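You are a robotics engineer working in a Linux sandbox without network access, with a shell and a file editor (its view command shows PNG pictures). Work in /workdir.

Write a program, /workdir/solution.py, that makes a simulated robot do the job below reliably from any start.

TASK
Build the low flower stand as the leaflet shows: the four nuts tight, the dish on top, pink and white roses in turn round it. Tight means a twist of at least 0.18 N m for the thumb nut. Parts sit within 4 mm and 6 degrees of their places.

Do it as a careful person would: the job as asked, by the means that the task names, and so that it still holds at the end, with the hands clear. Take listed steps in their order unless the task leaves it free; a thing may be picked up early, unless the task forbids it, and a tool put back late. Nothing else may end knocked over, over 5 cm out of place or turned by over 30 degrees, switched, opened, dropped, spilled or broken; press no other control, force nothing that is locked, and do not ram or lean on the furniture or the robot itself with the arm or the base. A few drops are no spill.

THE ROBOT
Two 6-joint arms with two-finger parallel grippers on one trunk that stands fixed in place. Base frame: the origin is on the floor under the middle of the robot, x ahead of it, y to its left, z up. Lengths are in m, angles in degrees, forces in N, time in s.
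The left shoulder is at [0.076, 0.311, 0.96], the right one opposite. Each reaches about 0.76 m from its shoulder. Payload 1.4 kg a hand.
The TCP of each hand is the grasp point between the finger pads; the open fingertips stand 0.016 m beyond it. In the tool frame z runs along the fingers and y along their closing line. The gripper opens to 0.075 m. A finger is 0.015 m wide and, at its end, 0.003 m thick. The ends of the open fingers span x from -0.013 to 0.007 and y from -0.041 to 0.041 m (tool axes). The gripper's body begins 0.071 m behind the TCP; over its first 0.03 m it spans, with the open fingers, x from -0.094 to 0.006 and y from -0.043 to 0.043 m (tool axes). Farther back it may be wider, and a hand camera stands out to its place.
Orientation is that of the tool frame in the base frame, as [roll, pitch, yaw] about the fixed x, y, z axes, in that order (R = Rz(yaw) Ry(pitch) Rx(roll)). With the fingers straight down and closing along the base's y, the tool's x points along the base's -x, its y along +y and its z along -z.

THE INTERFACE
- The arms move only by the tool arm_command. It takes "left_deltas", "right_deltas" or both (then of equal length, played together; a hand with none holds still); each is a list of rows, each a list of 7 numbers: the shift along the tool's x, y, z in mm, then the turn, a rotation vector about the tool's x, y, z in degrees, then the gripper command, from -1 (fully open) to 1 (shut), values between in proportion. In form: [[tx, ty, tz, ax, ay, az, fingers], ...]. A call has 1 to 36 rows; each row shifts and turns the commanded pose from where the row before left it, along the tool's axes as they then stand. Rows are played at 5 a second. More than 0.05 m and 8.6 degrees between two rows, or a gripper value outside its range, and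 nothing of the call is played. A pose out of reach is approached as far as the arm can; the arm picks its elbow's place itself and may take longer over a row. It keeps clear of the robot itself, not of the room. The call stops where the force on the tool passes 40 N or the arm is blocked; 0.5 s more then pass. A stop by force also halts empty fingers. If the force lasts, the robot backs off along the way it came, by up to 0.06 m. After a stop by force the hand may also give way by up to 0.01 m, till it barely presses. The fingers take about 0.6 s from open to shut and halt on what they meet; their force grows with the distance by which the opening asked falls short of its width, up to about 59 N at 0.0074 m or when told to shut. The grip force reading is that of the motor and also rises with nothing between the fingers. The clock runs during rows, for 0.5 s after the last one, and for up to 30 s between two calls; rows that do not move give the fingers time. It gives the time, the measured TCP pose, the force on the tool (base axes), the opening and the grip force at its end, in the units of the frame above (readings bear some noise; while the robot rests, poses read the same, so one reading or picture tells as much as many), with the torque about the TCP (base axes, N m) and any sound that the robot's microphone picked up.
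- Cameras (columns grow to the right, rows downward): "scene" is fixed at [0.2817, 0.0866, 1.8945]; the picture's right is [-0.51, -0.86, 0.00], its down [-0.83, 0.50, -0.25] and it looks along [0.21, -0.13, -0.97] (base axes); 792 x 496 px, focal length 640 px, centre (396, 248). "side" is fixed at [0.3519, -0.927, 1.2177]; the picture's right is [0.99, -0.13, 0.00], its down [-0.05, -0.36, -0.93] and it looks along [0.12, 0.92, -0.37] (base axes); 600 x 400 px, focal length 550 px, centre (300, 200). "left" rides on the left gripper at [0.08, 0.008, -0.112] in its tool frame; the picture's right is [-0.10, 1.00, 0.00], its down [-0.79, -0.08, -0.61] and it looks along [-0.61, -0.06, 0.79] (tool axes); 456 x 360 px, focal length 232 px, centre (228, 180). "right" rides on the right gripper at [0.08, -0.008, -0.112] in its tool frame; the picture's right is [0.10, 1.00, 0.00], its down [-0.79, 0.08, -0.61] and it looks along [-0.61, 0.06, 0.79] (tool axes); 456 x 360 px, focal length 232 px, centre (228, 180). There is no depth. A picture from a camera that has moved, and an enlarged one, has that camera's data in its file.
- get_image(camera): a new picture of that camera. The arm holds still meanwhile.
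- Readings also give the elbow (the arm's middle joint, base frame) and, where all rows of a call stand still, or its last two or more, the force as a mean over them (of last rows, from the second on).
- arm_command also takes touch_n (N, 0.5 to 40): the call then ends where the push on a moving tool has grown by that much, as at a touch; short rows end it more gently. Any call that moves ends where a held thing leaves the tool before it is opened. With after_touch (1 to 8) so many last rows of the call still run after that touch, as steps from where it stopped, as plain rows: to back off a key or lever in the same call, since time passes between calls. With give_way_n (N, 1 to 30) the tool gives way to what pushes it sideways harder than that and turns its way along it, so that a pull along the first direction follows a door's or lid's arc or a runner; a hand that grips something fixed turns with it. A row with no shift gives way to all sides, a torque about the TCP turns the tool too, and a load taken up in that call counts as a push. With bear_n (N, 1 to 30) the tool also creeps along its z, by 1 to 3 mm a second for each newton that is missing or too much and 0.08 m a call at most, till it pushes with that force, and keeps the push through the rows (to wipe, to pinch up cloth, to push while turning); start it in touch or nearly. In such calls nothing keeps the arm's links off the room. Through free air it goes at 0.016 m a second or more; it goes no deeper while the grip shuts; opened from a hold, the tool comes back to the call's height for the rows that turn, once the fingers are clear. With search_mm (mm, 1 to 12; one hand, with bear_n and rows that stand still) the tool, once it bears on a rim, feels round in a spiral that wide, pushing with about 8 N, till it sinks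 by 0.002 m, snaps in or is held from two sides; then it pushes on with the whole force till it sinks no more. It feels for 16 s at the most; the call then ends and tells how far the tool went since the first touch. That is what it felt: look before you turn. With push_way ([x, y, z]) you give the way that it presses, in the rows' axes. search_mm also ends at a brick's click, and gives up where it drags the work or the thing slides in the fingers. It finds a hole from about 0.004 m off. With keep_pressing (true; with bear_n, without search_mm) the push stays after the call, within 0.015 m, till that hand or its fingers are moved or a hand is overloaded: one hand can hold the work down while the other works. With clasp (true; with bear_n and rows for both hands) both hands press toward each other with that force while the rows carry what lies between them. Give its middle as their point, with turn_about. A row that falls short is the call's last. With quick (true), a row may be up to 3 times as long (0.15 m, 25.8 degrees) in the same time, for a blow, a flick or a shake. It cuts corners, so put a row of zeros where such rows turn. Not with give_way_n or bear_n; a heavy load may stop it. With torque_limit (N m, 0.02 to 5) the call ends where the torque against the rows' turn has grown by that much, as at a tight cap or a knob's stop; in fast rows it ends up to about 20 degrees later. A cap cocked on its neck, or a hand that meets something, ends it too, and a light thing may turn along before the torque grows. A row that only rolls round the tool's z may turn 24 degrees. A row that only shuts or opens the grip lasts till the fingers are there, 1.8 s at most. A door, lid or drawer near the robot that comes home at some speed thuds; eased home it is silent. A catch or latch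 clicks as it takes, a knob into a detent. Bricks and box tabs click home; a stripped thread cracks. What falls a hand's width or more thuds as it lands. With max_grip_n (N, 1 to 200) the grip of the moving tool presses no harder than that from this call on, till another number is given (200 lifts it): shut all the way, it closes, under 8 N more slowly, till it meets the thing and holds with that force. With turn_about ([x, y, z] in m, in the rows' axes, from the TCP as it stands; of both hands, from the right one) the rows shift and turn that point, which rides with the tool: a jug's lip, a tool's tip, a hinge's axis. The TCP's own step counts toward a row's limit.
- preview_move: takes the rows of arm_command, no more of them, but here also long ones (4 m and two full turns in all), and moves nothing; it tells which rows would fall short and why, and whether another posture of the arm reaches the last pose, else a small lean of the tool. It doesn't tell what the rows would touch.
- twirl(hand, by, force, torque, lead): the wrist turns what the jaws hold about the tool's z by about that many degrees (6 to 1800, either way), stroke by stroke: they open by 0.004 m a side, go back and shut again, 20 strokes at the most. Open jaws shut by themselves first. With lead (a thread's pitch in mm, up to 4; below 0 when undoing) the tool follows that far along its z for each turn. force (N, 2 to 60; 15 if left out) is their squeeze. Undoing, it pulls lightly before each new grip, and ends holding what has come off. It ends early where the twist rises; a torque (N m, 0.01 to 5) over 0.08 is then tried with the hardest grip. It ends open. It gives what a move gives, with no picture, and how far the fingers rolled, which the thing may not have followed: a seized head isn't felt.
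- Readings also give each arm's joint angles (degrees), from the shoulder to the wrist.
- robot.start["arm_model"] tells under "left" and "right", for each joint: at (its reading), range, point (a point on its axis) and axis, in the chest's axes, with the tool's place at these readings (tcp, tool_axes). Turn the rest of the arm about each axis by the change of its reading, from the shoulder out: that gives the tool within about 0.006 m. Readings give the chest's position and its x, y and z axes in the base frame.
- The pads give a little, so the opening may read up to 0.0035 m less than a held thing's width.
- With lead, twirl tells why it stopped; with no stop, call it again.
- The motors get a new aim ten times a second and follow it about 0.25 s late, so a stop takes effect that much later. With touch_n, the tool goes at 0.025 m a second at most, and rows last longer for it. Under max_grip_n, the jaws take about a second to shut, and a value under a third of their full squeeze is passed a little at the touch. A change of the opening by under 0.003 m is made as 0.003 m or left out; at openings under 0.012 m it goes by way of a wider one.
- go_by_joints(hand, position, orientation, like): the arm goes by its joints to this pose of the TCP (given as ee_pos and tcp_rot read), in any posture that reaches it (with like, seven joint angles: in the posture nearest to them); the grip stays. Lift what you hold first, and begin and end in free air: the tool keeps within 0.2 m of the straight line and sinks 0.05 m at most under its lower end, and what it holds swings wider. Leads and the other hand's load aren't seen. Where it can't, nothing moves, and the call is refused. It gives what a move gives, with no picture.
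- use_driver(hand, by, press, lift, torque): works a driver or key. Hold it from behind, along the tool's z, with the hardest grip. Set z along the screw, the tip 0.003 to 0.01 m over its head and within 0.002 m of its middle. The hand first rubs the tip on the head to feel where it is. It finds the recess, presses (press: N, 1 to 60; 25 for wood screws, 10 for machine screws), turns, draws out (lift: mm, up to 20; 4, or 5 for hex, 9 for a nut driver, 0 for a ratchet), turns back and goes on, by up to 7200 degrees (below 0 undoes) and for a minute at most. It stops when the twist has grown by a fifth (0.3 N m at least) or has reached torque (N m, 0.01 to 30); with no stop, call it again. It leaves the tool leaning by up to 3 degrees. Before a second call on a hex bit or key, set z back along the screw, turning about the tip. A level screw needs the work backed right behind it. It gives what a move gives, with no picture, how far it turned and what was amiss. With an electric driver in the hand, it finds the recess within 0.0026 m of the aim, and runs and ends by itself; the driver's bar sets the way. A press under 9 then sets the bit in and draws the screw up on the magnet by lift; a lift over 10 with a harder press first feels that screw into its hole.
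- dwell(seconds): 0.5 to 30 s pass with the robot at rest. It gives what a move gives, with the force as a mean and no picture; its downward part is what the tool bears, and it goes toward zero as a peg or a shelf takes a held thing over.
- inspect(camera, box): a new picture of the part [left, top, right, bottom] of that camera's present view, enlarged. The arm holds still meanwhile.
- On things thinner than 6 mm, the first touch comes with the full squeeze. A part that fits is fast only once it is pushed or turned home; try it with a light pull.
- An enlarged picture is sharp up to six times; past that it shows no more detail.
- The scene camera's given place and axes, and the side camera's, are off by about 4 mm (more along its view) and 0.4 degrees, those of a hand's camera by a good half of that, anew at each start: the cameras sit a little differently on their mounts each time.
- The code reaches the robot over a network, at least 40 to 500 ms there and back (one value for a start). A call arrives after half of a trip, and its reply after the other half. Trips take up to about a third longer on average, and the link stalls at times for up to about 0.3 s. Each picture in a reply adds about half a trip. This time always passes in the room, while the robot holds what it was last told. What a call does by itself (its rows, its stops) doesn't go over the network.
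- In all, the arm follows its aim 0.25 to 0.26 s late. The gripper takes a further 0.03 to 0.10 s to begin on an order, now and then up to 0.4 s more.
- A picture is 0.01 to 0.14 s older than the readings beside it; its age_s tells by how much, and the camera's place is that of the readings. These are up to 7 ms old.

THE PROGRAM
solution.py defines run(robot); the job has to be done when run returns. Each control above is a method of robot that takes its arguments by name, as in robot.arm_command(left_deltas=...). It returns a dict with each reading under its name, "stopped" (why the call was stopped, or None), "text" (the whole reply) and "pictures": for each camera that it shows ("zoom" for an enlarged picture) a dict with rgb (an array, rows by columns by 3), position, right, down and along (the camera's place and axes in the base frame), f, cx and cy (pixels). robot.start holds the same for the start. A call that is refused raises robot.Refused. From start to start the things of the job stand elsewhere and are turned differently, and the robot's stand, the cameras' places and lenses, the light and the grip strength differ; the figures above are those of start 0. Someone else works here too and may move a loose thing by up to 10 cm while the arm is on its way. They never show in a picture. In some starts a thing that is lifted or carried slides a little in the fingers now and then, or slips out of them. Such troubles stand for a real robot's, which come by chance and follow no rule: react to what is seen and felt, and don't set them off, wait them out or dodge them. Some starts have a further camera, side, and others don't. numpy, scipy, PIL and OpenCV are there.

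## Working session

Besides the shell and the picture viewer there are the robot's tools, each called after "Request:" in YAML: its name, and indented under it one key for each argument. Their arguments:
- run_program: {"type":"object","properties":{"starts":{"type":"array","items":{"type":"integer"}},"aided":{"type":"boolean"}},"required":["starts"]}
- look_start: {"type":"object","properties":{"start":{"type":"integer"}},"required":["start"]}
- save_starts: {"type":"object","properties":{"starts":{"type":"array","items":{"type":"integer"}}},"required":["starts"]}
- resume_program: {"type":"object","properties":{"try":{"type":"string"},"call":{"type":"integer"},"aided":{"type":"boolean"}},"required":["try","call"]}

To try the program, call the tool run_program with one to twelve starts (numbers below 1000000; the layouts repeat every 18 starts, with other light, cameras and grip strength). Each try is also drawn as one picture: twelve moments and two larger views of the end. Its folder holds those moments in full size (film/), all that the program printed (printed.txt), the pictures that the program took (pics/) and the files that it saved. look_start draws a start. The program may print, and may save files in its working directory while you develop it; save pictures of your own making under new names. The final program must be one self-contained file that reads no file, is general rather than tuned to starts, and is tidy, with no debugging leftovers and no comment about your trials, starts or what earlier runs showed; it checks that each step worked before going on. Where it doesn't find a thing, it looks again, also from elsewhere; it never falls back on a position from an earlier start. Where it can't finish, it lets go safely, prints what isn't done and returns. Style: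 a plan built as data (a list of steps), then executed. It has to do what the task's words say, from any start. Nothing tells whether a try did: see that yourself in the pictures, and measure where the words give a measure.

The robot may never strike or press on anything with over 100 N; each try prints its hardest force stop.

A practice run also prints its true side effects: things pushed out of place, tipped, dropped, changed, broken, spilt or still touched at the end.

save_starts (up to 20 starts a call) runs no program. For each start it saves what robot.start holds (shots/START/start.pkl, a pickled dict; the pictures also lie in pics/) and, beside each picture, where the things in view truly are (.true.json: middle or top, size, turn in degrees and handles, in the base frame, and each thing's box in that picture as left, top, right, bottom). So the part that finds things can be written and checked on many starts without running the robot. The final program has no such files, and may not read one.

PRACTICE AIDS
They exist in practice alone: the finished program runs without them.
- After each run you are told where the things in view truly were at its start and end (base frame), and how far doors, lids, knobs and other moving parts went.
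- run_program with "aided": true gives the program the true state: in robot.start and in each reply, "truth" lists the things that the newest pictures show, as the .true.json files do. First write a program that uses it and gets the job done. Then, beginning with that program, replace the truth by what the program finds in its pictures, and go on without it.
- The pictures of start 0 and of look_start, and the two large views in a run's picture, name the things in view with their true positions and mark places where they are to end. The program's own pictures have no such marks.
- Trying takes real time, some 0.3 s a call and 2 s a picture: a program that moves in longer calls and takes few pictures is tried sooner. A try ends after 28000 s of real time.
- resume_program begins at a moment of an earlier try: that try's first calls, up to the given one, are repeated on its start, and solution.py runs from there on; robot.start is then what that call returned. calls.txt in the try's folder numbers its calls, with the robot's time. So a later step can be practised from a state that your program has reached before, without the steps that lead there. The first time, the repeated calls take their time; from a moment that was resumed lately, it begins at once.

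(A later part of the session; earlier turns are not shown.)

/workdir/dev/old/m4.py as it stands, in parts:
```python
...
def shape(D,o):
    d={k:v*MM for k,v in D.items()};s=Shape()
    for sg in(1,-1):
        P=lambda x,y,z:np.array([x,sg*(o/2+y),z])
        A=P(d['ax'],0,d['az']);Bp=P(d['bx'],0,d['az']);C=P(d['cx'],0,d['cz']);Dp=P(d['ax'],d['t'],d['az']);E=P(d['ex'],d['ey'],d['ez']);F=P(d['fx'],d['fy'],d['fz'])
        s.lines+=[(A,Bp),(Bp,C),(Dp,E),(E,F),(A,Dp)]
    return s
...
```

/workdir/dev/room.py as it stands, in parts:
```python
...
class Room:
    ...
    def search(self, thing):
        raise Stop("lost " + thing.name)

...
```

```bash
cd /workdir/runs; awk '/CHECKPOINT a post/{c++} c>=1' 026_start24/log.txt | grep -v -E "settle \[" | cut -c1-200 | head -50; ls 026_start24
```

```text
[24 45] CHECKPOINT a post
[25 45] find nut [1.02]
[26 45] FOUND AGAIN nut [ 2.32  0.65 -0.   -0.   -0.   -0.14]
[26 45] review dish 131/155 base 123/152 plate 141/142 rose rack 7/7 post rack 169/220 nut 7/16 nut 8/18 nut 7/15 nut 2/17 []
[26 45] fetch post left 1.1025970819955788 [0.38 0.16 0.75] 60.99999999999999
[27 48] route left 0.08 0.04 [30.   24.47]
[29 54] lock left 792 574 [ 4.02 -4.62  1.33 -0.43 -0.68 -0.35]
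[29 54] look [('post', [(129, 127)], array([ 0.93, -0.62, -0.  ,  0.06,  0.44, -1.25]))]
[31 57] lock left 768 602 [-1.12 -0.23  0.7   0.09  0.1  -0.31]
[31 57] look [('post', [(106, 104)], array([ 0.91,  0.3 , -0.  , -0.02,  0.38, -1.68]))]
[32 58] settle miss [-0.46 -1.14  1.34 -0.16 -0.31 -0.35] [0. 0. 0. 0. 0. 0.]
[33 60] shut 0.0112 54.4 [-1.49 -0.54  0.21 -0.03  0.02 -0.31]
[34 63] route right 0 0 [30. 30.]
[35 70] route left 0 0.04 [16.7  15.94]
[36 73] watch -0.54 2.55
[36 73] route right 0 0 [30. 30.]
[36 73] route right 0 0 [30. 30.]
[40 82] lock left 0 0 [0. 0. 0. 0. 0. 0.]
[40 82] lock left 0 0 [0. 0. 0. 0. 0. 0.]
[40 82] lock right 574 438 [-0.35 -2.87  0.45  0.27 -0.24 -0.45]
[40 82] look [('post', [(58, 21)], array([ 2.45, -1.13, -1.56,  0.65,  1.35,  0.02]))]
[40 82] TROUBLE the post is not seen in the fingers
[40 82] route left 0.04 0 [30. 30.]
[42 91] route right 0 0 [30. 30.]
[44 99] find nut [1.02]
[45 99] FOUND AGAIN nut [-0.12 -0.28 -0.    0.   -0.    0.  ]
[45 99] review dish 142/166 base 155/186 plate 141/142 rose rack 75/75 post rack 152/199 nut 7/16 nut 9/18 nut 7/15 nut 3/17 []
[45 99] route left 0.08 0 [30.   15.94]
[46 107] watch -0.51 2.59
[46 107] route right 0 0 [30. 30.]
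[46 107] route right 0 0 [30. 30.]
[49 115] lock left 0 0 [0. 0. 0. 0. 0. 0.]
[49 115] lock left 0 0 [0. 0. 0. 0. 0. 0.]
[49 115] lock right 568 430 [ 0.35 -0.7   0.6   0.15  0.03 -0.15]
[49 115] look [('post', [(57, 20)], array([ 1.57, -0.79, -1.18,  0.61,  1.58,  0.28]))]
[49 115] TROUBLE the post is not seen in the fingers
[49 115] route left 0.04 0.04 [30. 30.]
[51 124] route right 0 0 [30. 30.]
[53 132] find post rack [1.18]
[54 132] FOUND AGAIN post rack [-5.98 65.25  0.    0.   -0.    1.29]
[54 132] find nut [0.85 0.76 0.71 0.73]
[54 132] review dish 142/166 base 153/186 plate 141/142 rose rack 74/75 post rack 20/199 nut 6/16 nut 8/18 nut 6/8 nut 3/17 ['nut']
[55 132] find post rack [1.16]
[56 132] FOUND AGAIN post rack [-0.  0. -0.  0. -0.  0.]
[56 132] find nut [0.85 0.74 0.74 0.71]
[56 132] review dish 146/166 base 155/186 plate 141/142 rose rack 75/75 post rack 54/128 nut 6/16 nut 9/18 nut 6/8 nut 3/17 ['nut']
[56 132] route left 0.04 0 [30.   15.93]
[57 142] watch -0.5 2.61
[57 142] route right 0 0 [30. 30.]
[57 142] route right 0 0 [30. 30.]
calls.txt
ck24.pkl
ck71.pkl
d001_fingers.jpg
d002_fingers.jpg
d003_survey.jpg
d004_look.jpg
d005_look.jpg
d006_look.jpg
d007_look.jpg
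d008_look.jpg
d009_look.jpg
d010_look.jpg
d011_look.jpg
d012_look.jpg
d013_look.jpg
film
film.png
lk16.pkl
lk18.pkl
lk22.pkl
lk24.pkl
lk29.pkl
lk31.pkl
lk40.pkl
lk49.pkl
lk60.pkl
lk71.pkl
log.txt
pics
printed.txt
solution.py
```

```bash
cd /workdir; cat mont.py; cat > mont.py <<'E'
import sys,cv2,numpy as np,os
out,cols,*fs=sys.argv[1:];cols=int(cols);W=int(os.environ.get('W',1300))
ims=[cv2.imread(f) for f in fs];w=W//cols
ims=[cv2.resize(i,(w,int(i.shape[0]*w/i.shape[1])),interpolation=cv2.INTER_AREA) for i in ims]
h=max(i.shape[0] for i in ims);M=np.zeros((h*((len(ims)+cols-1)//cols),w*cols,3),np.uint8)
for k,i in enumerate(ims): M[h*(k//cols):h*(k//cols)+i.shape[0],w*(k%cols):w*(k%cols)+i.shape[1]]=i
cv2.imwrite(out,M)
E
ls runs/026_start24/pics runs/026_start24/film| tr '\n' ' '; cat runs/026_start24/calls.txt | sed -n 28,56p | cut -c1-150
```

```text
import sys
from PIL import Image
out=sys.argv[1]; cols=int(sys.argv[2]); fs=sys.argv[3:]
ims=[Image.open(f).convert('RGB') for f in fs]
w=max(i.width for i in ims);h=max(i.height for i in ims)
W=Image.new('RGB',(w*cols,h*((len(ims)+cols-1)//cols)))
for k,i in enumerate(ims): W.paste(i,(w*(k%cols),h*(k//cols)))
W.save(out)
runs/026_start24/film: 00_0s.png 01_12s.png 02_35s.png 03_54s.png 04_70s.png 05_99s.png 06_107s.png 07_132s.png 08_133s.png 09_158s.png 10_167s.png 11_184s.png  runs/026_start24/pics: 000_left.json 000_left.png 000_right.json 000_right.png 000_scene.json 000_scene.png 000_side.json 000_side.png 004_zoom.json 004_zoom.png 008_zoom.json 008_zoom.png 009_scene.json 009_scene.png 010_zoom.json 010_zoom.png 011_zoom.json 011_zoom.png 012_zoom.json 012_zoom.png 013_zoom.json 013_zoom.png 014_zoom.json 014_zoom.png 015_zoom.json 015_zoom.png 016_zoom.json 016_zoom.png 019_left.json 019_left.png 021_left.json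 021_left.png 027_right.json 027_right.png 029_right.json 029_right.png 030_scene.json 030_scene.png 031_zoom.json 031_zoom.png 035_zoom.json 035_zoom.png 037_zoom.json 037_zoom.png 048_zoom.json 048_zoom.png 049_zoom.json 049_zoom.png 055_scene.json 055_scene.png 056_zoom.json 056_zoom.png 061_zoom.json 061_zoom.png 062_zoom.json 062_zoom.png 068_scene.json 068_scene.png 069_zoom.json 069_zoom.png 070_scene.json 070_scene.png 071_zoom.json 071_zoom.png 076_zoom.json 076_zoom.png 077_zoom.json 077_zoom.png 083_scene.json 083_scene.png 084_zoom.json 084_zoom.png 085_scene.json 085_scene.png 086_zoom.json 086_zoom.png 090_zoom.json 090_zoom.png 091_zoom.json 091_zoom.png 28 54.1 s arm_command
29 54.2 s inspect
30 56.6 s arm_command
31 56.6 s inspect
32 58.4 s arm_command
33 59.6 s arm_command
34 62.6 s arm_command
35 69.7 s arm_command
36 73.3 s arm_command
37 81.4 s arm_command
38 82.2 s arm_command
39 82.3 s inspect
40 82.4 s inspect
41 90.2 s arm_command
42 91.0 s arm_command
43 98.9 s arm_command
44 98.9 s get_image
45 99.4 s inspect
46 107.2 s arm_command
47 115.3 s arm_command
48 115.4 s inspect
49 115.5 s inspect
50 123.6 s arm_command
51 124.3 s arm_command
52 132.2 s arm_command
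53 132.2 s get_image
54 132.9 s inspect
55 133.3 s get_image
56 134.0 s inspect
```

```bash
cd /workdir/runs/026_start24; W=1500 python ../../mont.py /tmp/m.jpg 3 d009_look.jpg d010_look.jpg d011_look.jpg pics/048_zoom.png pics/049_zoom.png pics/061_zoom.png film/04_70s.png film/06_107s.png film/07_132s.png
```

```text
(no output)
```

View /tmp/m.jpg

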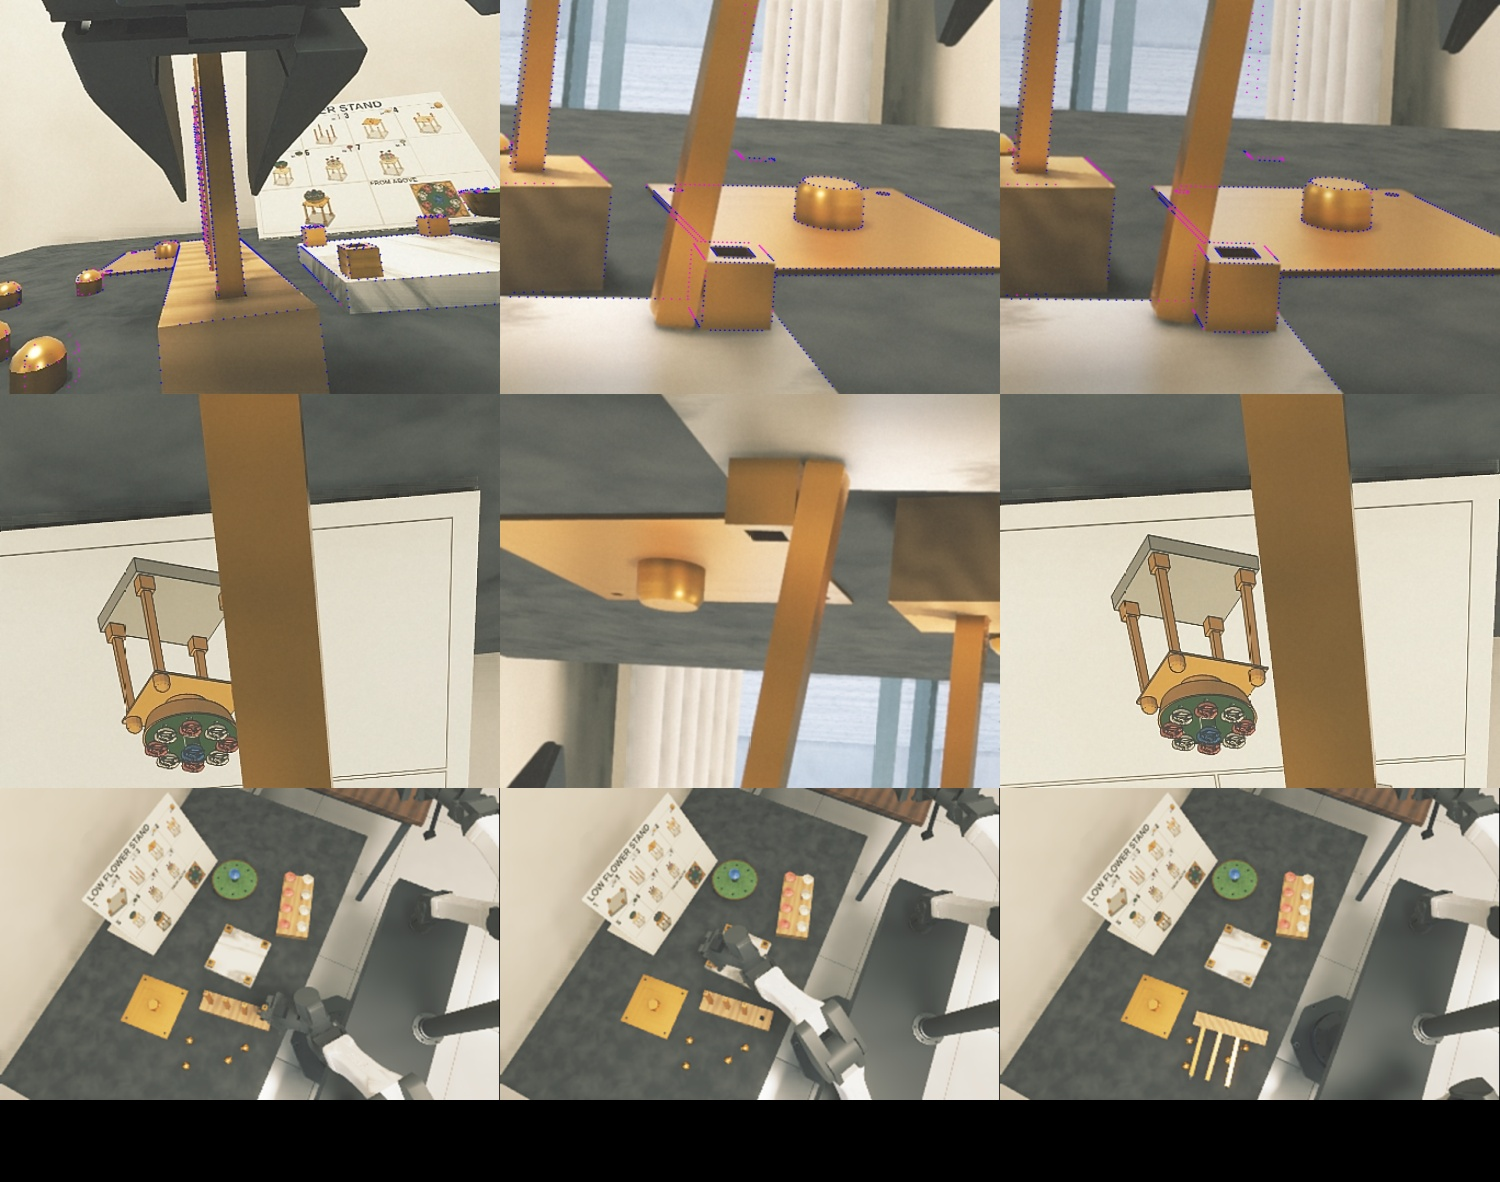

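```bash
cd /workdir/runs; awk '/CHECKPOINT a post/{c++} c>=3' 026_start25/log.txt | grep -v -E "settle \[|lock" | cut -c1-170 | head -48; grep -c . 026_start25/log.txt; ls 026_start25/*.jpg | wc -l
```

```text
[88 165] CHECKPOINT a post
[89 165] review dish 67/77 base 120/153 plate 111/111 rose rack 22/32 post rack 75/86 nut 10/20 nut 9/20 nut 0/0 nut 0/0 []
[89 165] fetch post left 1.1423688536600063 [0.62 0.14 0.75] 60.99999999999999
[90 167] route left 0 0.04 [22.17 24.49]
[92 170] look [('post', [(117, 113)], array([ 0.75,  0.13, -0.  ,  0.24,  0.24,  0.05]))]
[94 172] look [('post', [(109, 104)], array([-1.14,  0.66, -0.  , -0.09, -0.41,  0.17]))]
[95 174] settle miss [-0.44  1.22 -1.11  0.08  0.13  0.15] [-0.08  0.09 -0.26 -0.06  0.18 -0.2 ]
[96 175] shut 0.0112 58.9 [-0.63  2.39 -2.09  0.13  0.32  0.15]
[97 178] route left 0.08 0.04 [16.79 15.98]
[98 183] watch 0.59 2.7
[98 183] route right 0 0 [30. 30.]
[98 183] route right 0 0 [30. 30.]
[101 186] look [('post', [(72, 56), (70, 54)], array([-0.94, -0.12, -1.35,  0.02, -0.76, -1.25]))]
[107 197] look [('post', [(77, 62), (72, 60)], array([-0.82, -0.22, -0.25, -0.01,  0.52,  0.06]))]
[107 197] hover [ 3.78  4.02 -1.16 -0.16 -0.35  0.78] [ 0.5   0.6   0.02 -1.07  0.49  0.12]
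[112 206] look [('post', [(77, 65), (73, 60)], array([-1.28, -0.04, -0.81, -0.08,  1.07, -0.19]))]
[112 206] hover [ 3.61  3.85 -0.41  0.24 -0.66  0.71] [ 0.5   0.67  0.28 -0.9   0.62 -0.11]
[117 215] look [('post', [(68, 65), (73, 59)], array([-0.97, -0.  , -0.68,  0.01,  0.65,  0.04]))]
[117 215] hover [ 3.59  3.78  0.34  0.13 -0.69  0.67] [ 0.5   0.93  0.05 -0.73  0.7  -0.11]
[122 224] look [('post', [(63, 57), (74, 67)], array([-0.88,  0.44, -3.35,  0.01,  0.71,  0.09]))]
[122 224] hover [ 3.21  3.37  3.87  0.08 -0.85  0.54] [ 0.5   0.94  0.17 -0.92  0.7   0.01]
[123 231] entered [  0.56  -0.14 -14.32  -0.56   0.57   0.52]
[124 234] sunk [ 1.2  -0.29  8.05 -0.02 -0.57  0.36]
[127 236] look [('post', [(63, 57), (55, 53)], array([-1.9 ,  0.01,  0.01, -0.22,  0.95,  0.42]))]
[127 236] sits post [ 0.19 -0.    8.79  0.01  0.25  0.69]
[134 251] look [('post', [(64, 64), (66, 62)], array([-1.95,  0.51, -0.24,  0.34,  1.11, -0.03]))]
[134 251] hover [ 2.83 -2.83  9.65 -1.48 -1.42  0.81] [ 0.25 -0.37  0.2  -0.67  0.7  -0.83]
[139 260] look [('post', [(64, 63), (66, 63)], array([0.25, 0.02, 0.02, 0.01, 0.11, 0.19]))]
[139 260] hover [ 2.97 -2.97  8.06 -1.02 -1.23  0.52] [ 0.09 -1.09  0.08 -1.3   0.7  -0.9 ]
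[144 268] look [('post', [(62, 62), (67, 61)], array([ 0.04, -0.14, -0.18, -0.07, -0.06, -0.19]))]
[144 268] hover [ 3.   -3.02  6.63 -0.9  -1.08  0.61] [-0.14 -1.43 -0.11 -1.3   0.7  -0.9 ]
[149 277] look [('post', [(62, 62), (72, 65)], array([ 0.16, -0.19, -1.1 , -0.05,  0.01,  0.07]))]
[149 277] hover [ 2.93 -2.75  6.16 -0.85 -1.07  0.17] [-0.35 -1.6  -0.25 -1.3   0.7  -0.8 ]
[150 284] entered [-5.2  -0.78  0.56 -0.51  0.35  0.35]
[157 298] look [('post', [(51, 45), (76, 62)], array([ 2.79, -0.58,  0.42, -0.13, -1.95, -0.82]))]
[157 298] hover [-5.03  5.2  -8.18  0.89  2.72  0.8 ] [-0.02  0.13  0.09 -0.72  0.13 -0.1 ]
[162 306] look [('post', [(53, 48), (78, 61)], array([0.12, 0.1 , 0.02, 0.14, 0.05, 0.14]))]
[162 306] hover [-2.8   4.04 -4.15  1.16  0.88 -0.36] [ 0.1   0.29  0.62  0.19 -0.19  0.08]
[167 315] look [('post', [(54, 50), (78, 61)], array([ 0.07, -0.05, -0.01, -0.1 ,  0.  , -0.14]))]
[167 315] hover [-2.02  2.5  -3.91  0.94  0.67  0.11] [ 0.13  0.64  0.71  1.24 -0.42  0.18]
[172 324] look [('post', [(54, 49), (78, 64)], array([ 0.78, -0.02,  0.09, -0.01,  0.02,  0.18]))]
[172 324] hover [-1.47  1.25 -4.23  0.2   0.29 -0.37] [ 0.19  1.01  1.1   0.88 -0.51  0.21]
[173 331] entered [ 3.4  -1.06  6.29  0.11 -1.98  0.97]
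[180 343] look [('post', [(51, 50), (71, 53)], array([-0.55,  0.09, -0.09, -0.09, -0.12,  0.21]))]
[180 343] hover [-2.63 -1.05 -4.47  0.18  0.85 -0.82] [ 0.08  1.54  0.82  1.3  -0.7  -0.28]
[185 352] look [('post', [(51, 51), (73, 55)], array([ 0.01, -0.04, -0.01, -0.03,  0.08, -0.01]))]
[185 352] hover [-3.87  0.39 -4.51  0.6   0.85 -0.78] [ 0.09  1.6   0.78  1.3  -0.7  -0.49]
[190 361] look [('post', [(51, 51), (73, 55)], array([-0.07, -0.  , -0.03, -0.  ,  0.06,  0.02]))]
287
41
```

```bash
cd /workdir/runs; awk '/CHECKPOINT the dish/{c++} c>=1' 026_start23/log.txt | grep -v -E "settle \[|lock" | cut -c1-170 | head -40; ls 026_start23/pics | grep png | tail -12| tr '\n' ' '; grep -h -B1 -A0 -E "hover" 026_*/log.txt | head -0; for s in 22 23 24 25 26 27 29 30 31 32 33 34; do echo == $s; awk '/ shut /{f=1} f&&/ look /{print; f=0}' 026_start$s/log.txt | sed -e 's/look \[(//' -e 's/array(//' | awk '{gsub(/[\[\](),]/," ");print}' | awk '{n=NF; m=0; for(i=n-5;i<n;i++){v=$i<0?-$i:$i; if(v>m)m=v}; printf "%s:%.1f(%s/%s,%s/%s) ",$3,m,$5,$4,$7,$6} END{print ""}' | tr -d "'"; done
```

```text
[804 1747] CHECKPOINT the dish
[805 1747] review dish 155/180 base 168/209 rose rack 69/80 post rack 69/69 []
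[805 1747] fetch dish right 0.9951564131159817 [ 0.71 -0.25  0.74] 59.99999999999999
[806 1750] route right 0 0 [30.   28.02]
[808 1754] look [('dish', [(204, 164)], array([ 0.96,  0.95, -0.  , -0.  ,  0.  ,  0.03]))]
[810 1757] look [('dish', [(203, 162)], array([-0.45,  0.16, -0.  , -0.  ,  0.  ,  0.04]))]
[814 1768] settle miss [-1.   -0.11 -1.52  0.02  0.26  0.08] [-0.21  0.   -0.24 -0.08  0.25 -0.28]
[815 1769] shut 0.0392 51.5 [-0.99 -0.41 -1.19  0.04  0.16  0.18]
[816 1772] route right 0.17 0.04 [30.    2.68]
[817 1776]   !! arm_command stopped in row 14 (right hand): the held thing left the tool; the commanded pose is now the measured one {'heard': 'thud'}
[817 1776] TROUBLE the dish has slipped out of the fingers
[820 1780] route right 0 0 [15.09 30.  ]
[822 1788] route left 0 0 [26.99 30.  ]
[824 1794] find dish []
[824 1794] review dish 30/196 base 313/385 rose rack 69/80 post rack 87/87 ['dish']
[825 1794] find dish []
[825 1794] review dish 27/196 base 311/385 rose rack 69/80 post rack 87/87 ['dish']
[825 1794] FAILED the dish lost dish
[825 1794] CHECKPOINT failed
804_zoom.png 814_zoom.png 815_zoom.png 843_zoom.png 844_zoom.png 860_zoom.png 861_zoom.png 862_scene.png 865_zoom.png 867_zoom.png 881_scene.png 882_scene.png == 22
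post:2.1(54/70,62/70) post:1.4(64/70,70/73) post:2.4(43/71,61/66) post:1.0(60/71,64/71) plate:0.7(239/261,230/238) nut:1.7(30/32,34/41) nut:3.2(19/47,36/37) nut:2.8(32/54,36/40) nut:2.0(57/63,37/43) dish:2.0(146/223,-2.05/0.17) rose:0.9(56/79,37/46) 
== 23
post:1.2(62/68,1.16/-0.39) post:1.4(56/70,0.07/-0.3) post:1.8(58/70,56/63) post:1.5(64/71,58/69) plate:1.6(159/250,136/143) nut:2.0(28/45,35/41) nut:3.0(12/29,33/38) nut:3.5(24/43,40/44) nut:1.2(64/71,35/50) 
== 24
post:2.5(21/58,-1.13/2.45) 
== 25
post:0.5(59/71,58/67) post:0.7(64/72,53/66) post:1.4(56/72,54/70) 
== 26
post:1.1(71/78,-0.03/-1.01) post:1.6(62/73,66/71) post:0.6(60/69,57/64) post:1.7(56/72,54/62) plate:0.4(221/239,145/149) 
== 27
post:0.6(61/69,0.48/0.52) post:1.7(57/64,0.87/-1.68) post:1.4(57/71,58/65) post:1.8(57/64,55/68) plate:2.2(222/240,2.1/-2.19) nut:2.3(27/48,34/38) nut:1.5(30/36,31/43) nut:1.2(50/62,33/48) nut:1.7(19/37,36/41) dish:1.5(127/204,-0.54/-1.07) rose:1.7(51/83,29/35) 
== 29
post:1.5(57/66,58/65) post:0.7(60/69,0.03/0.33) post:1.4(59/69,62/65) post:0.5(65/71,66/75) plate:0.5(255/289,0.45/-0.31) nut:3.0(24/27,31/41) nut:2.1(35/42,34/35) nut:1.5(41/61,26/35) nut:2.0(46/59,45/48) dish:1.6(166/240,-0.83/-1.57) rose:1.4(61/82,34/40) rose:1.0(50/61,32/51) 
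== 30
post:1.2(64/71,60/66) post:1.4(47/67,0.21/-1.42) post:2.1(60/70,62/66) post:1.7(61/70,38/42) plate:1.7(197/296,259/292) nut:1.3(31/35,37/42) nut:0.8(20/23,26/32) nut:2.4(24/58,37/37) nut:0.9(32/42,29/38) dish:2.0(156/240,0.44/-1.99) rose:3.5(49/76,32/40) 
== 31
post:1.0(63/70,52/69) post:1.3(56/61,-0.39/-1.27) post:0.4(61/71,40/50) post:2.8(52/71,70/70) plate:0.5(220/237,236/241) nut:2.9(27/54,35/35) nut:2.3(19/28,44/48) nut:0.9(43/52,39/40) nut:1.3(18/31,33/43) dish:2.2(143/203,-2.22/1.21) rose:1.7(51/81,28/35) 
== 32
post:0.8(46/68,62/67) post:1.0(60/68,62/70) post:0.7(58/68,66/67) post:1.8(62/68,59/64) plate:0.8(304/331,-0.81/0.35) 
== 33
post:1.9(58/64,-0.64/1.91) post:1.7(55/62,-0.65/1.27) post:0.6(61/69,64/67) post:1.4(62/71,15/22) plate:0.7(238/245,164/179) 
== 34
post:2.0(59/70,43/67) post:0.1(64/71,69/76) post:0.7(54/70,68/70) post:1.6(60/68,60/64) plate:1.8(168/240,298/314) nut:3.1(52/58,34/34) nut:1.1(31/50,41/45) nut:0.8(46/55,36/46) nut:2.1(41/49,39/43) dish:2.4(140/202,-2.36/0.54) 
```

```bash
cd /workdir/runs/026_start25; grep -n "look \[" log.txt | awk '{print NR": "$1}' | tr '\n' ' ' | cut -c1-700; W=1400 python ../../mont.py /tmp/m.jpg 2 d022_look.jpg d023_look.jpg d026_look.jpg d027_look.jpg d029_look.jpg ../026_start23/pics/882_scene.png; ls
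```

```text
1: 21:[16 2: 25:[18 3: 30:[21 4: 34:[23 5: 40:[27 6: 42:[29 7: 54:[38 8: 60:[43 9: 67:[47 10: 73:[52 11: 77:[56 12: 85:[60 13: 87:[62 14: 97:[70 15: 104:[75 16: 111:[79 17: 117:[84 18: 121:[88 19: 129:[92 20: 131:[94 21: 141:[101 22: 147:[107 23: 154:[112 24: 161:[117 25: 168:[122 26: 174:[127 27: 181:[134 28: 188:[139 29: 195:[144 30: 202:[149 31: 210:[157 32: 217:[162 33: 224:[167 34: 231:[172 35: 239:[180 36: 246:[185 37: 253:[190 38: 260:[195 
calls.txt
ck23.pkl
ck234.pkl
ck56.pkl
ck88.pkl
d001_fingers.jpg
d002_fingers.jpg
d003_survey.jpg
d004_look.jpg
d005_look.jpg
d006_look.jpg
d007_look.jpg
d008_look.jpg
d009_look.jpg
d010_look.jpg
d011_look.jpg
d012_look.jpg
d013_look.jpg
d014_look.jpg
d015_look.jpg
d016_look.jpg
d017_look.jpg
d018_look.jpg
d019_look.jpg
d020_look.jpg
d021_look.jpg
d022_look.jpg
d023_look.jpg
d024_look.jpg
d025_look.jpg
d026_look.jpg
d027_look.jpg
d028_look.jpg
d029_look.jpg
d030_look.jpg
d031_look.jpg
d032_look.jpg
d033_look.jpg
d034_look.jpg
d035_look.jpg
d036_look.jpg
d037_look.jpg
d038_look.jpg
d039_look.jpg
d040_look.jpg
d041_look.jpg
film
film.png
lk101.pkl
lk107.pkl
lk112.pkl
lk117.pkl
lk122.pkl
lk127.pkl
lk134.pkl
lk139.pkl
lk144.pkl
lk149.pkl
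lk157.pkl
lk16.pkl
lk162.pkl
lk167.pkl
lk172.pkl
lk18.pkl
lk180.pkl
lk185.pkl
lk190.pkl
lk195.pkl
lk21.pkl
lk23.pkl
lk27.pkl
lk29.pkl
lk38.pkl
lk43.pkl
lk47.pkl
lk52.pkl
lk56.pkl
lk60.pkl
lk62.pkl
lk70.pkl
lk75.pkl
lk79.pkl
lk84.pkl
lk88.pkl
lk92.pkl
lk94.pkl
log.txt
pics
printed.txt
solution.py
```

View /tmp/m.jpg

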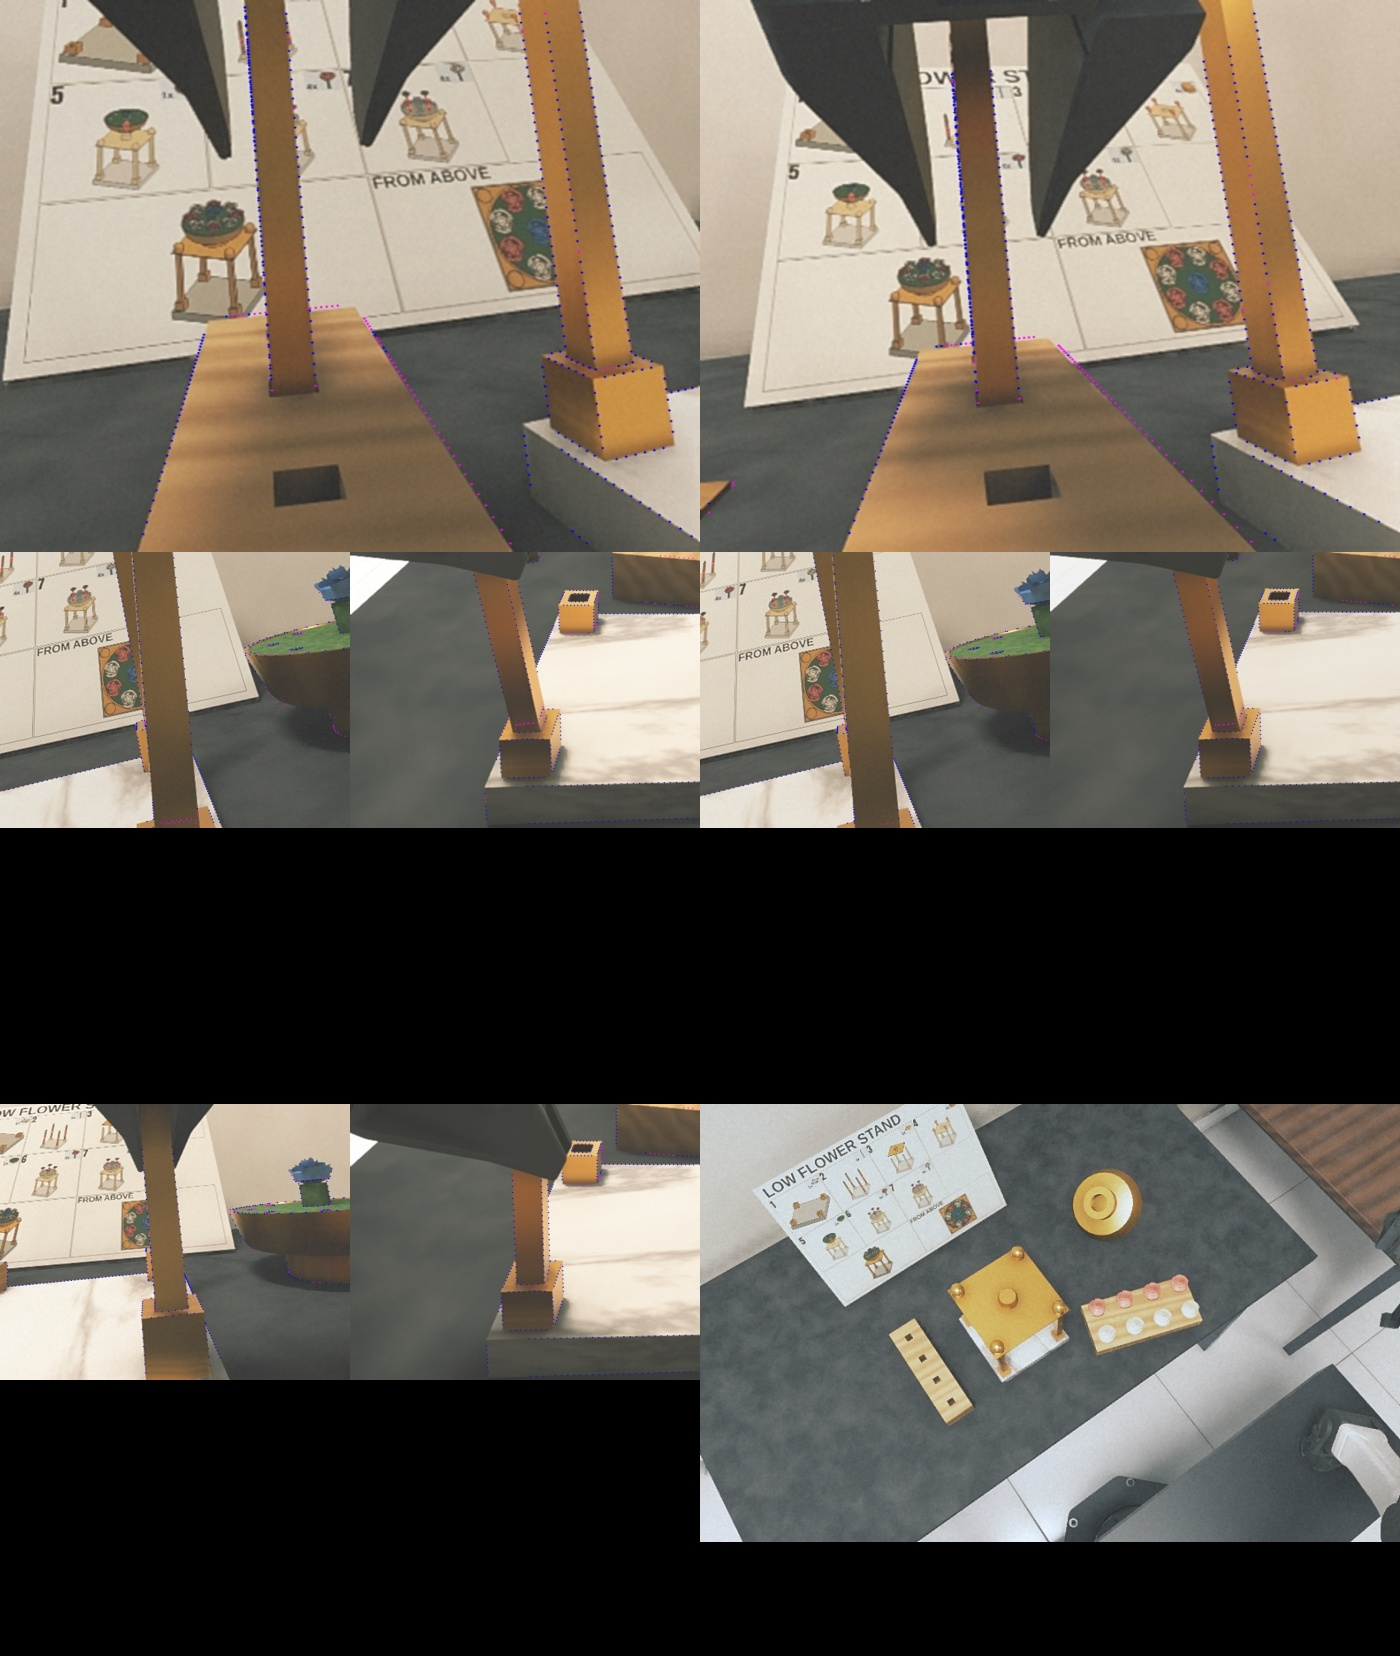

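```bash
cd /workdir/runs; for s in 26 32 33; do echo "=== $s"; awk '/CHECKPOINT a nut/{c++} c>=1' 026_start$s/log.txt | grep -v -E "settle \[|lock|^left_|^right_|text" | cut -c1-260 | head -16; done; tail -3 026_start26/printed.txt | cut -c1-400; echo == 31; awk '/CHECKPOINT a nut/{c++} c>=1' 026_start31/log.txt | grep -v -E "settle \[|lock|^left_|^right_|text" | cut -c1-260 | head -8
```

```text
=== 26
[169 376] CHECKPOINT a nut
[170 376] review dish 105/123 base 89/98 rose rack 43/68 post rack 70/75 nut 9/18 nut 6/17 nut 8/17 nut 7/15 []
[170 376] fetch nut left 0.462 [0.37 0.32 0.74] 50.0
[171 382] route left 0.04 0.04 [27.89 30.  ]
[172 387]   !! arm_command None {'left hand out of reach, approached as far as the arm can': "row 19 (row 19: the arm would meet the robot's body; short by 0.02 m and 2.0 degrees)"}
=== 32
[167 397] CHECKPOINT a nut
[168 397] review dish 40/52 base 147/171 rose rack 37/37 post rack 58/59 nut 12/18 nut 11/19 nut 8/20 nut 10/18 []
[168 397] fetch nut left 0.336 [0.28 0.32 0.74] 50.0
[169 402] route left 0.04 0.04 [27.93 30.  ]
[170 408]   !! arm_command None {'left hand out of reach, approached as far as the arm can': "row 25 (row 25: the arm would meet the robot's body; short by 0.02 m and 2.0 degrees)"}
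[171 410] route left 0 0 [30. 30.]
[172 411]   !! arm_command None {'left hand out of reach, approached as far as the arm can': "row 1 (row 1: the arm would meet the robot's body; short by 0.012 m and 1.0 degrees)"}
[173 412] route left 0 0 [30. 30.]
[174 413]   !! arm_command None {'left hand out of reach, approached as far as the arm can': "row 1 (row 1: the arm would meet the robot's body; short by 0.012 m and 1.0 degrees)"}
[175 414] route left 0 0 [30. 30.]
[176 416]   !! arm_command None {'left hand out of reach, approached as far as the arm can': "row 1 (row 1: the arm would meet the robot's body; short by 0.012 m and 1.0 degrees)"}
[176 416] TROUBLE the left arm finds no clear way
[178 418] route left 0 0 [30. 30.]
[180 425] route right 0 0 [30. 30.]
[182 432] review dish 164/187 base 280/316 rose rack 85/90 post rack 77/87 nut 15/18 nut 11/19 nut 10/20 nut 10/18 []
[182 432] fetch nut left 0.336 [0.28 0.32 0.74] 50.0
=== 33
[202 380] CHECKPOINT a nut
[203 380] find nut [1.08]
[204 380] FOUND AGAIN nut [-2.13 -0.11  0.    0.    0.    0.15]
[204 380] review dish 40/47 base 45/53 rose rack 48/67 post rack 27/27 nut 8/17 nut 4/17 nut 7/17 nut 0/0 []
[204 380] fetch nut right 0.504 [0.37 0.21 0.74] 50.0
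[205 383] route left 0 0 [26.79 30.  ]
[206 409] route by search right 15
[208 420]   !! arm_command None {'right hand out of reach, approached as far as the arm can': "row 4 (row 4: the arm would meet the robot's body; short by 0.003 m and 2.0 degrees)"}
[209 421] route right 0 0 [30. 30.]
[210 421]   !! arm_command None {'right hand out of reach, approached as far as the arm can': "row 1 (row 1: the arm would meet the robot's body; short by 0.004 m and 1.0 degrees)"}
[211 422] route right 0 0 [30. 30.]
[212 423]   !! arm_command None {'right hand out of reach, approached as far as the arm can': "row 1 (row 1: the arm would meet the robot's body; short by 0.009 m and 2.0 degrees)"}
[212 423] TROUBLE the right arm finds no clear way
[215 426] route right 0.08 0.04 [30. 30.]
[216 427]   !! arm_command None {'right hand out of reach, approached as far as the arm can': "row 1 (row 1: the arm would meet the robot's body; short by 0.004 m and 0.0 degrees)"}
[217 428] route right 0.04 0.04 [30. 30.]
Refused: it found no way there; nothing moved
== 31
[199 397] CHECKPOINT a nut
[200 397] find nut [1.05]
[201 397] FOUND AGAIN nut [ 0.   -0.06  0.    0.    0.    1.58]
[201 397] review dish 115/130 base 80/93 rose rack 37/66 post rack 67/74 nut 6/17 nut 7/16 nut 5/17 nut 4/17 []
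[201 397] fetch nut left 0.462 [0.38 0.27 0.74] 50.0
[202 402] route left 0.04 0.04 [28.02 30.  ]
[203 406]   !! arm_command None {'left hand out of reach, approached as far as the arm can': "row 18 (row 18: the arm would meet the robot's body; short by 0.018 m and 1.0 degrees)"}
[204 407] route left 0 0 [30. 30.]
```

```bash
cd /workdir/runs; sed -n '/^\[55[0-9] /,/^\[607 /p' 026_start22/log.txt | grep -v -E "lock|^left_|^right_|text" | cut -c1-170 | tail -48; echo; sed -n '/^\[42[0-9] /,/^\[437 /p' 026_start27/log.txt | grep -E "arc|stroke|height|back|!!" | cut -c1-170 | tail -8
```

```text
[552 1250]   twist [-2.2   0.5  -1.1   0.04  0.07  0.26] [ 1.11  3.06 -0.29  1.02 -0.44  1.63] 0.0243
[553 1254] back [-0.27  0.07  0.04 -0.17  0.03  0.14] [ 0.25 -0.17 -0.22 -0.05 -0.12  0.17]
[554 1255]   twist [ 2.3  -3.1   3.    0.04  0.07  0.41] [ 1.75  0.57  0.35  0.16 -0.87  1.78] 0.0243
[555 1257]   shivered [ 0.5  -2.3   0.1   0.07  0.03  0.32] [ 2.34  1.38  0.55  0.19 -0.73  1.43]
[556 1258]   twist [ 1.5  -1.3   1.9  -0.08 -0.1   0.28] [ 2.3   0.93  0.37  0.56 -0.79  1.51] 0.0243
[557 1259]   twist [-1.    0.5   2.1  -0.18 -0.13  0.13] [ 2.3  -0.13 -0.25  0.55 -0.62  1.02] 0.0238
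[558 1260]   twist [ 0.   -0.4   0.   -0.12 -0.06  0.24] [ 3.28  0.04 -0.36  0.4  -0.87  1.48] 0.0232
[559 1261]   twist [ 0.2  -1.    1.7   0.01  0.03  0.48] [ 3.66  0.2  -0.65  0.26 -0.95  2.57] 0.0232
[560 1263]   shivered [ 0.8  -1.6   0.2   0.04 -0.01  0.3 ] [ 3.84  0.41 -0.44  0.19 -0.86  1.82]
[561 1263]   twist [ 1.5  -2.2   0.9   0.02  0.06  0.44] [ 5.39 -0.34 -0.38  0.33 -0.9   2.66] 0.0238
[562 1265]   shivered [ 0.7  -1.1   1.    0.15  0.03  0.29] [ 5.33 -0.41 -0.53  0.15 -1.19  1.87]
[563 1266]   twist [ 0.3  -1.5  -1.5   0.07 -0.02  0.27] [ 5.95 -1.74 -0.51  0.08 -1.18  2.49] 0.0238
[564 1267]   !! arm_command stopped in row 1 (left hand): the held thing left the tool; the commanded pose is now the measured one {}
[566 1267] look [('nut', [(55, 35), (36, 27)], array([ 1.12, -0.78, -0.32,  0.89,  0.48, -0.  ]))]
[566 1267] height [ 1.12 -0.78 -0.16  0.89  0.48] 91 62
[568 1272] back [ 0.2   2.04  1.27 -0.21  0.25  0.24] [ 0.23 -0.1  -0.31 -0.02 -0.04  0.23]
[569 1274]   twist [ 2.9  -2.6   2.6   0.07  0.14  0.33] [ 3.2   1.57  1.39 -0.21 -0.78  1.93] 0.024
[570 1274]   twist [ 1.8  -1.2   2.2  -0.05 -0.05  0.22] [ 5.41  2.13  1.28  0.44 -1.3   1.72] 0.0235
[571 1276]   !! arm_command stopped in row 1 (left hand): the held thing left the tool; the commanded pose is now the measured one {}
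[573 1279] back [ 0.74  0.96  1.7  -0.15 -0.23  0.15] [ 0.06 -0.06 -0.21 -0.2   0.12  0.2 ]
[574 1280]   twist [ 2.4  -1.9   1.3  -0.02  0.03  0.41] [ 3.68  2.58  2.1   0.15 -1.    2.03] 0.024
[575 1282]   shivered [ 2.8  -2.5   2.2  -0.02  0.04  0.17] [ 2.95  1.35  1.83  0.22 -1.08  1.34]
[576 1283]   twist [ 2.9  -2.    2.1  -0.01 -0.03  0.26] [ 4.9   2.33  1.98  0.56 -1.35  1.57] 0.0235
[577 1284]   !! arm_command stopped in row 1 (left hand): the held thing left the tool; the commanded pose is now the measured one {}
[579 1287] back [-0.66  0.34  0.06 -0.02  0.01 -0.11] [-0.01  0.08 -0.28 -0.13  0.12  0.2 ]
[580 1288]   twist [ 1.3  -1.8   2.4   0.03  0.06  0.4 ] [ 1.82  0.83  0.33  0.31 -0.64  2.22] 0.0243
[581 1290]   shivered [ 1.5  -0.6   1.3  -0.04 -0.03  0.23] [ 1.87  0.84  0.37  0.14 -0.66  1.33]
[582 1291]   twist [ 2.1  -3.    2.5  -0.07 -0.1   0.33] [ 2.26  1.09  0.17  0.58 -0.66  1.95] 0.0245
[583 1292]   twist [ 0.8  -0.4   2.8  -0.2  -0.14  0.13] [ 2.06 -0.29  0.06  0.76 -0.45  1.26] 0.024
[584 1293]   twist [ 1.2  -0.2   1.5  -0.11 -0.07  0.23] [ 2.76  0.29  0.04  0.51 -0.55  1.77] 0.0235
[585 1293]   twist [ 2.2  -1.9   1.8   0.02  0.05  0.42] [ 3.62  0.06 -0.4   0.17 -0.77  2.52] 0.0232
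[586 1295]   shivered [ 1.2  -1.4   0.    0.08 -0.04  0.26] [ 3.69  0.27 -0.4   0.1  -0.67  1.77]
[587 1296]   twist [ 1.5  -2.1   3.3   0.07  0.08  0.5 ] [ 4.33 -0.59 -0.23  0.34 -0.81  2.55] 0.0235
[588 1298]   shivered [ 2.5  -1.8   1.1   0.09  0.    0.33] [ 4.51 -0.16 -0.42  0.18 -0.8   1.96]
[589 1299]   twist [ 2.4  -2.2   0.9   0.02 -0.03  0.44] [ 5.93 -0.78 -0.07  0.05 -0.88  2.83] 0.0238
[590 1301]   shivered [ 0.3  -0.8  -1.1   0.09 -0.04  0.29] [ 6.   -0.86 -0.26 -0.12 -0.94  2.04]
[591 1302]   twist [ 3.   -2.1   1.3   0.07 -0.01  0.29] [ 7.73 -2.44  0.06 -0.08 -1.31  1.46] 0.0227
[592 1303]   !! arm_command stopped in row 1 (left hand): the held thing left the tool; the commanded pose is now the measured one {}
[594 1307] back [ 0.54 -0.67  0.38 -0.02 -0.12 -0.15] [-0.01  0.25 -0.57  0.02  0.13  0.14]
[595 1308]   twist [ 3.3  -3.1   2.7   0.11  0.16  0.54] [ 2.33  1.95  0.33  0.23 -0.69  2.57] 0.0243
[596 1310]   shivered [-0.2  -1.7   0.6   0.06 -0.02  0.23] [ 2.08  1.24  0.06  0.26 -0.69  1.58]
[597 1311]   twist [-1.4  -0.2   1.8  -0.05 -0.04  0.32] [ 2.87  1.6  -0.23  0.58 -0.66  2.15] 0.0245
[598 1312]   twist [ 2.1  -2.1   1.6   0.01  0.01  0.16] [ 2.76  0.44 -0.1   0.49 -0.75  1.67] 0.024
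[599 1312]   twist [-0.2   0.    2.6  -0.16 -0.09  0.21] [ 3.44  0.7  -0.64  0.45 -0.67  1.62] 0.0235
[600 1313]   twist [ 1.9  -1.3   1.4   0.03  0.05  0.44] [ 3.72  0.37 -0.61  0.08 -0.67  2.37] 0.0232
[601 1315]   shivered [ 1.1  -1.3   0.1   0.06 -0.02  0.29] [ 3.7   0.47 -0.69  0.1  -0.77  2.07]
[602 1316]   twist [ 2.3  -3.2   1.3   0.12  0.06  0.51] [ 4.23 -0.16 -0.6  -0.11 -0.88  2.8 ] 0.0235
[603 1318]   shivered [-0.8  -1.1  -0.9   0.14  0.02  0.37] [ 4.23 -0.27 -0.91 -0.01 -0.78  2.46]

[554 1248] stroke 17 [ 1.21 -0.24 -2.34  0.74 -0.22 -0.07] [-1.1  -1.2  -0.8  -0.01 -0.07  0.05] 0.0243 15.4
[555 1251] back [ 0.1   0.65 -1.01 -0.06  0.03  0.16] [-0.01  0.5  -1.01  0.62  0.07 -0.2 ]
[576 1271] height [ 0.26 -0.07 -0.3   0.01  0.21] 53 44
[577 1276] back [-0.45 -0.05 -0.85 -0.01  0.25 -0.02] [-0.04  0.57 -1.2   0.75  0.08 -0.13]
[588 1287] height [ 0.24 -0.33 -0.07  0.68  0.32] 113 85
[624 1356] route by search left 165
[627 1372] route by search left 86
[643 1421] route by search left 2
```

```bash
cd /workdir/runs; cat > /tmp/tw.py <<'E'
import re,sys,glob
for f in sorted(glob.glob('/workdir/runs/%s*/log.txt'%sys.argv[1])):
    line='';on=False
    for l in open(f):
        if '] arc ' in l: line=f.split('/')[3][4:]+' '+' '.join(l.split()[3:5]+[l.split()[-1]])+':';on=False
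        m=re.search(r'(twist|shivered) \[([^\]]*)\]',l)
        if m:
            v=float(m.group(2).split()[5]);line+=(' %d' if m.group(1)=='twist' else '(%d)')%round(v*100);on=True
        elif on and '] back' in l: line+=' |'
        elif on and '!!' in l: line+=' X'
        elif on and '] height' in l: line+=' h%.1f'%float(re.search(r'height \[([^\]]*)\]',l).group(1).split()[2])
        if 'DONE a nut' in l or ('TROUBLE' in l and line): print(line[:330], 'TROUBLE' if 'TROUBLE' in l else '');line=''
E
python /tmp/tw.py 026
```

```text
start22 right 50 90.0: 4 6 9 9 11 15 24 28 46(30) 38(24) 28 21 | 30 55(33) 51(35) h-0.5 
start22 left 50 90.0: 4 7 14 13 16 28 26 34(17) 51(35) h0.1 
start22 left 45 112.5: 14 16 18 15 19 34(16) 39(25) 44(24) 52(37) h-0.0 
start22 left 30 150.0: 5 5 5 5 9 8 18 20 21 15 18 14 26 33 49(23) 51(21) 55(24) 43(20) 26 | 41(32) 28 13 24 48(30) 44(29) 27 X h-0.2 | 33 22 X | 41(17) 26 X | 40(23) 33 13 23 42(26) 50(33) 44(29) 29 X | 54(23) 32 16 21 44(29) 51(37) h-0.5 
start23 right 50 45.0: 4 2 11 5 5 6 | 8 7 7 8 14 23 | 35(18) 42(26) 30 16 23 38(30) | 48(39) h-0.1 
start23 left 55 75.0: 7 6 3 6 4 9 7 9 10 10 | 16 21 29 28 36(22) 34(30) 49(27) 51(23) 37(18) 25 | 48(28) 60(30) 43(28) 30 20 19 35(28) 49(24) 39(22) 31 | 48(25) 50(30) 52(27) 34(19) 22 14 32 45(26) 52(26) 34(19) h-0.1 | 26 44(24) 55(33) 47(29) 23 15 15 50(24) 49(33) 42(23) | 25 50(34) h0.0 
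start23 left 55 105.0: 2 5 5 4 10 7 10 6 14 10 6 10 14 15 | 37(16) 38(22) 44(23) 48(27) 33 18 26 20 19 18 37(22) 44(38) h-0.4 
start23 left 45 142.5: 9 6 12 15 12 8 14 13 11 9 9 12 15 13 12 15 37(18) 55(23) h-0.3 | 25 51(23) 38(23) 21 20 29 60(32) 50(37) h-0.2 
 X TROUBLE
start27 left 55 105.0: 4 4 7 3 5 7 7 2 14 13 5 12 11 16 | 18 21 34(22) 45(29) 53(39) h-0.2 
start27 right 50 90.0: 7 10 16 14 11 16 19 20 23 29 26 36(18) h-0.0 | 39(17) 41(20) 46(35) h-0.2 
start27 left 30 150.0: 14 16 16 15 19 20 21 16 25 26 22 31 33 40(32) X h0.1 | 19 39(30) 45(29) 49(29) 0 X | -2 30 46(21) 61(44) h-0.4 
start27 left 45 112.5: 8 5 8 14 9 19 23 33 35(17) 46(27) 46(25) 51(26) 32 14 21 h-0.3 | 39(20) 20 12 31 48(35) h-0.1 
start29 right 55 105.0: 4 8 5 5 5 10 7 10 8 8 7 4 4 10 | 11 14 28 29 12 16 31 39(28) 49(34) h0.3 
start29 left 50 105.0: 6 5 5 3 7 6 4 4 7 11 7 5 10 12 | 8 9 14 19 22 29 15 15 14 19 52(26) 49(28) 54(32) 48(22) | 23 57(29) 47(26) 32 15 -1 48(16) 57(34) h-0.4 
start29 left 50 127.5: 3 8 6 3 6 6 14 18 20 33 50(33) 41(18) 20 11 29 52(19) | 33 14 18 37(20) 58(35) h-0.3 
start29 left 30 150.0: 17 27 27 46(30) 51(29) 57(39) h0.0 
start30 right 55 105.0: 5 6 8 6 6 6 8 8 7 9 7 12 7 8 | 12 18 19 25 41(20) 54(32) 45(39) h0.4 
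start30 left 55 97.5: 11 8 4 4 8 8 9 10 11 11 11 13 10 | 11 13 14 19 20 26 33 31 34(19) 45(16) 58(23) 63(28) 64(27) | 68(32) 55(33) 38(27) 26 30 62(36) h0.1 
start30 left 55 120.0: 23 20 26 32 26 39(22) 46(37) h-0.1 
start30 left 35 150.0: 0 3 3 6 5 10 8 7 11 12 17 25 32 35(17) 58(27) 66(28) 46(27) 38(15) 22 | 26 17 44(24) 24 21 21 23 29 32 31 68(50) h-0.1 
start31 left 50 90.0: 4 1 4 9 9 9 13 21 33 51(28) 55(38) h-0.2 
start31 left 55 52.5: 4 5 7 6 11 5 7 | 8 9 9 19 28 33 44(29) | 54(27) 44(25) 33 18 21 37(18) 45(26) h-0.1 | 56(38) h-0.1 
start31 left 30 150.0: 5 6 4 2 8 9 8 7 16 17 17 22 24 39(8) 43(26) 43(21) 56(41) h0.0 
start31 left 45 112.5: 6 12 6 14 20 15 21 23 26 31 47(25) 49(21) 53(27) 46(17) 25 h-0.1 | 63(33) 48(25) 34(16) 18 18 40(28) 60(31) 55(26) 23 X | 52(28) 48(22) 38(25) 25 18 32 57(29) 49(34) h-0.1 
start34 left 50 112.5: 4 4 4 2 9 6 10 16 23 33 55(36) h0.0 
start34 left 55 75.0: 5 4 6 6 4 6 7 1 11 12 | 8 13 20 24 43(24) 53(34) h-0.2 
start34 left 30 150.0: 2 5 4 11 13 11 15 22 28 32 28 38(17) 42(23) 49(37) h0.0 
start34 left 35 135.0: 14 22 32 45(31) 61(38) h0.1 
```

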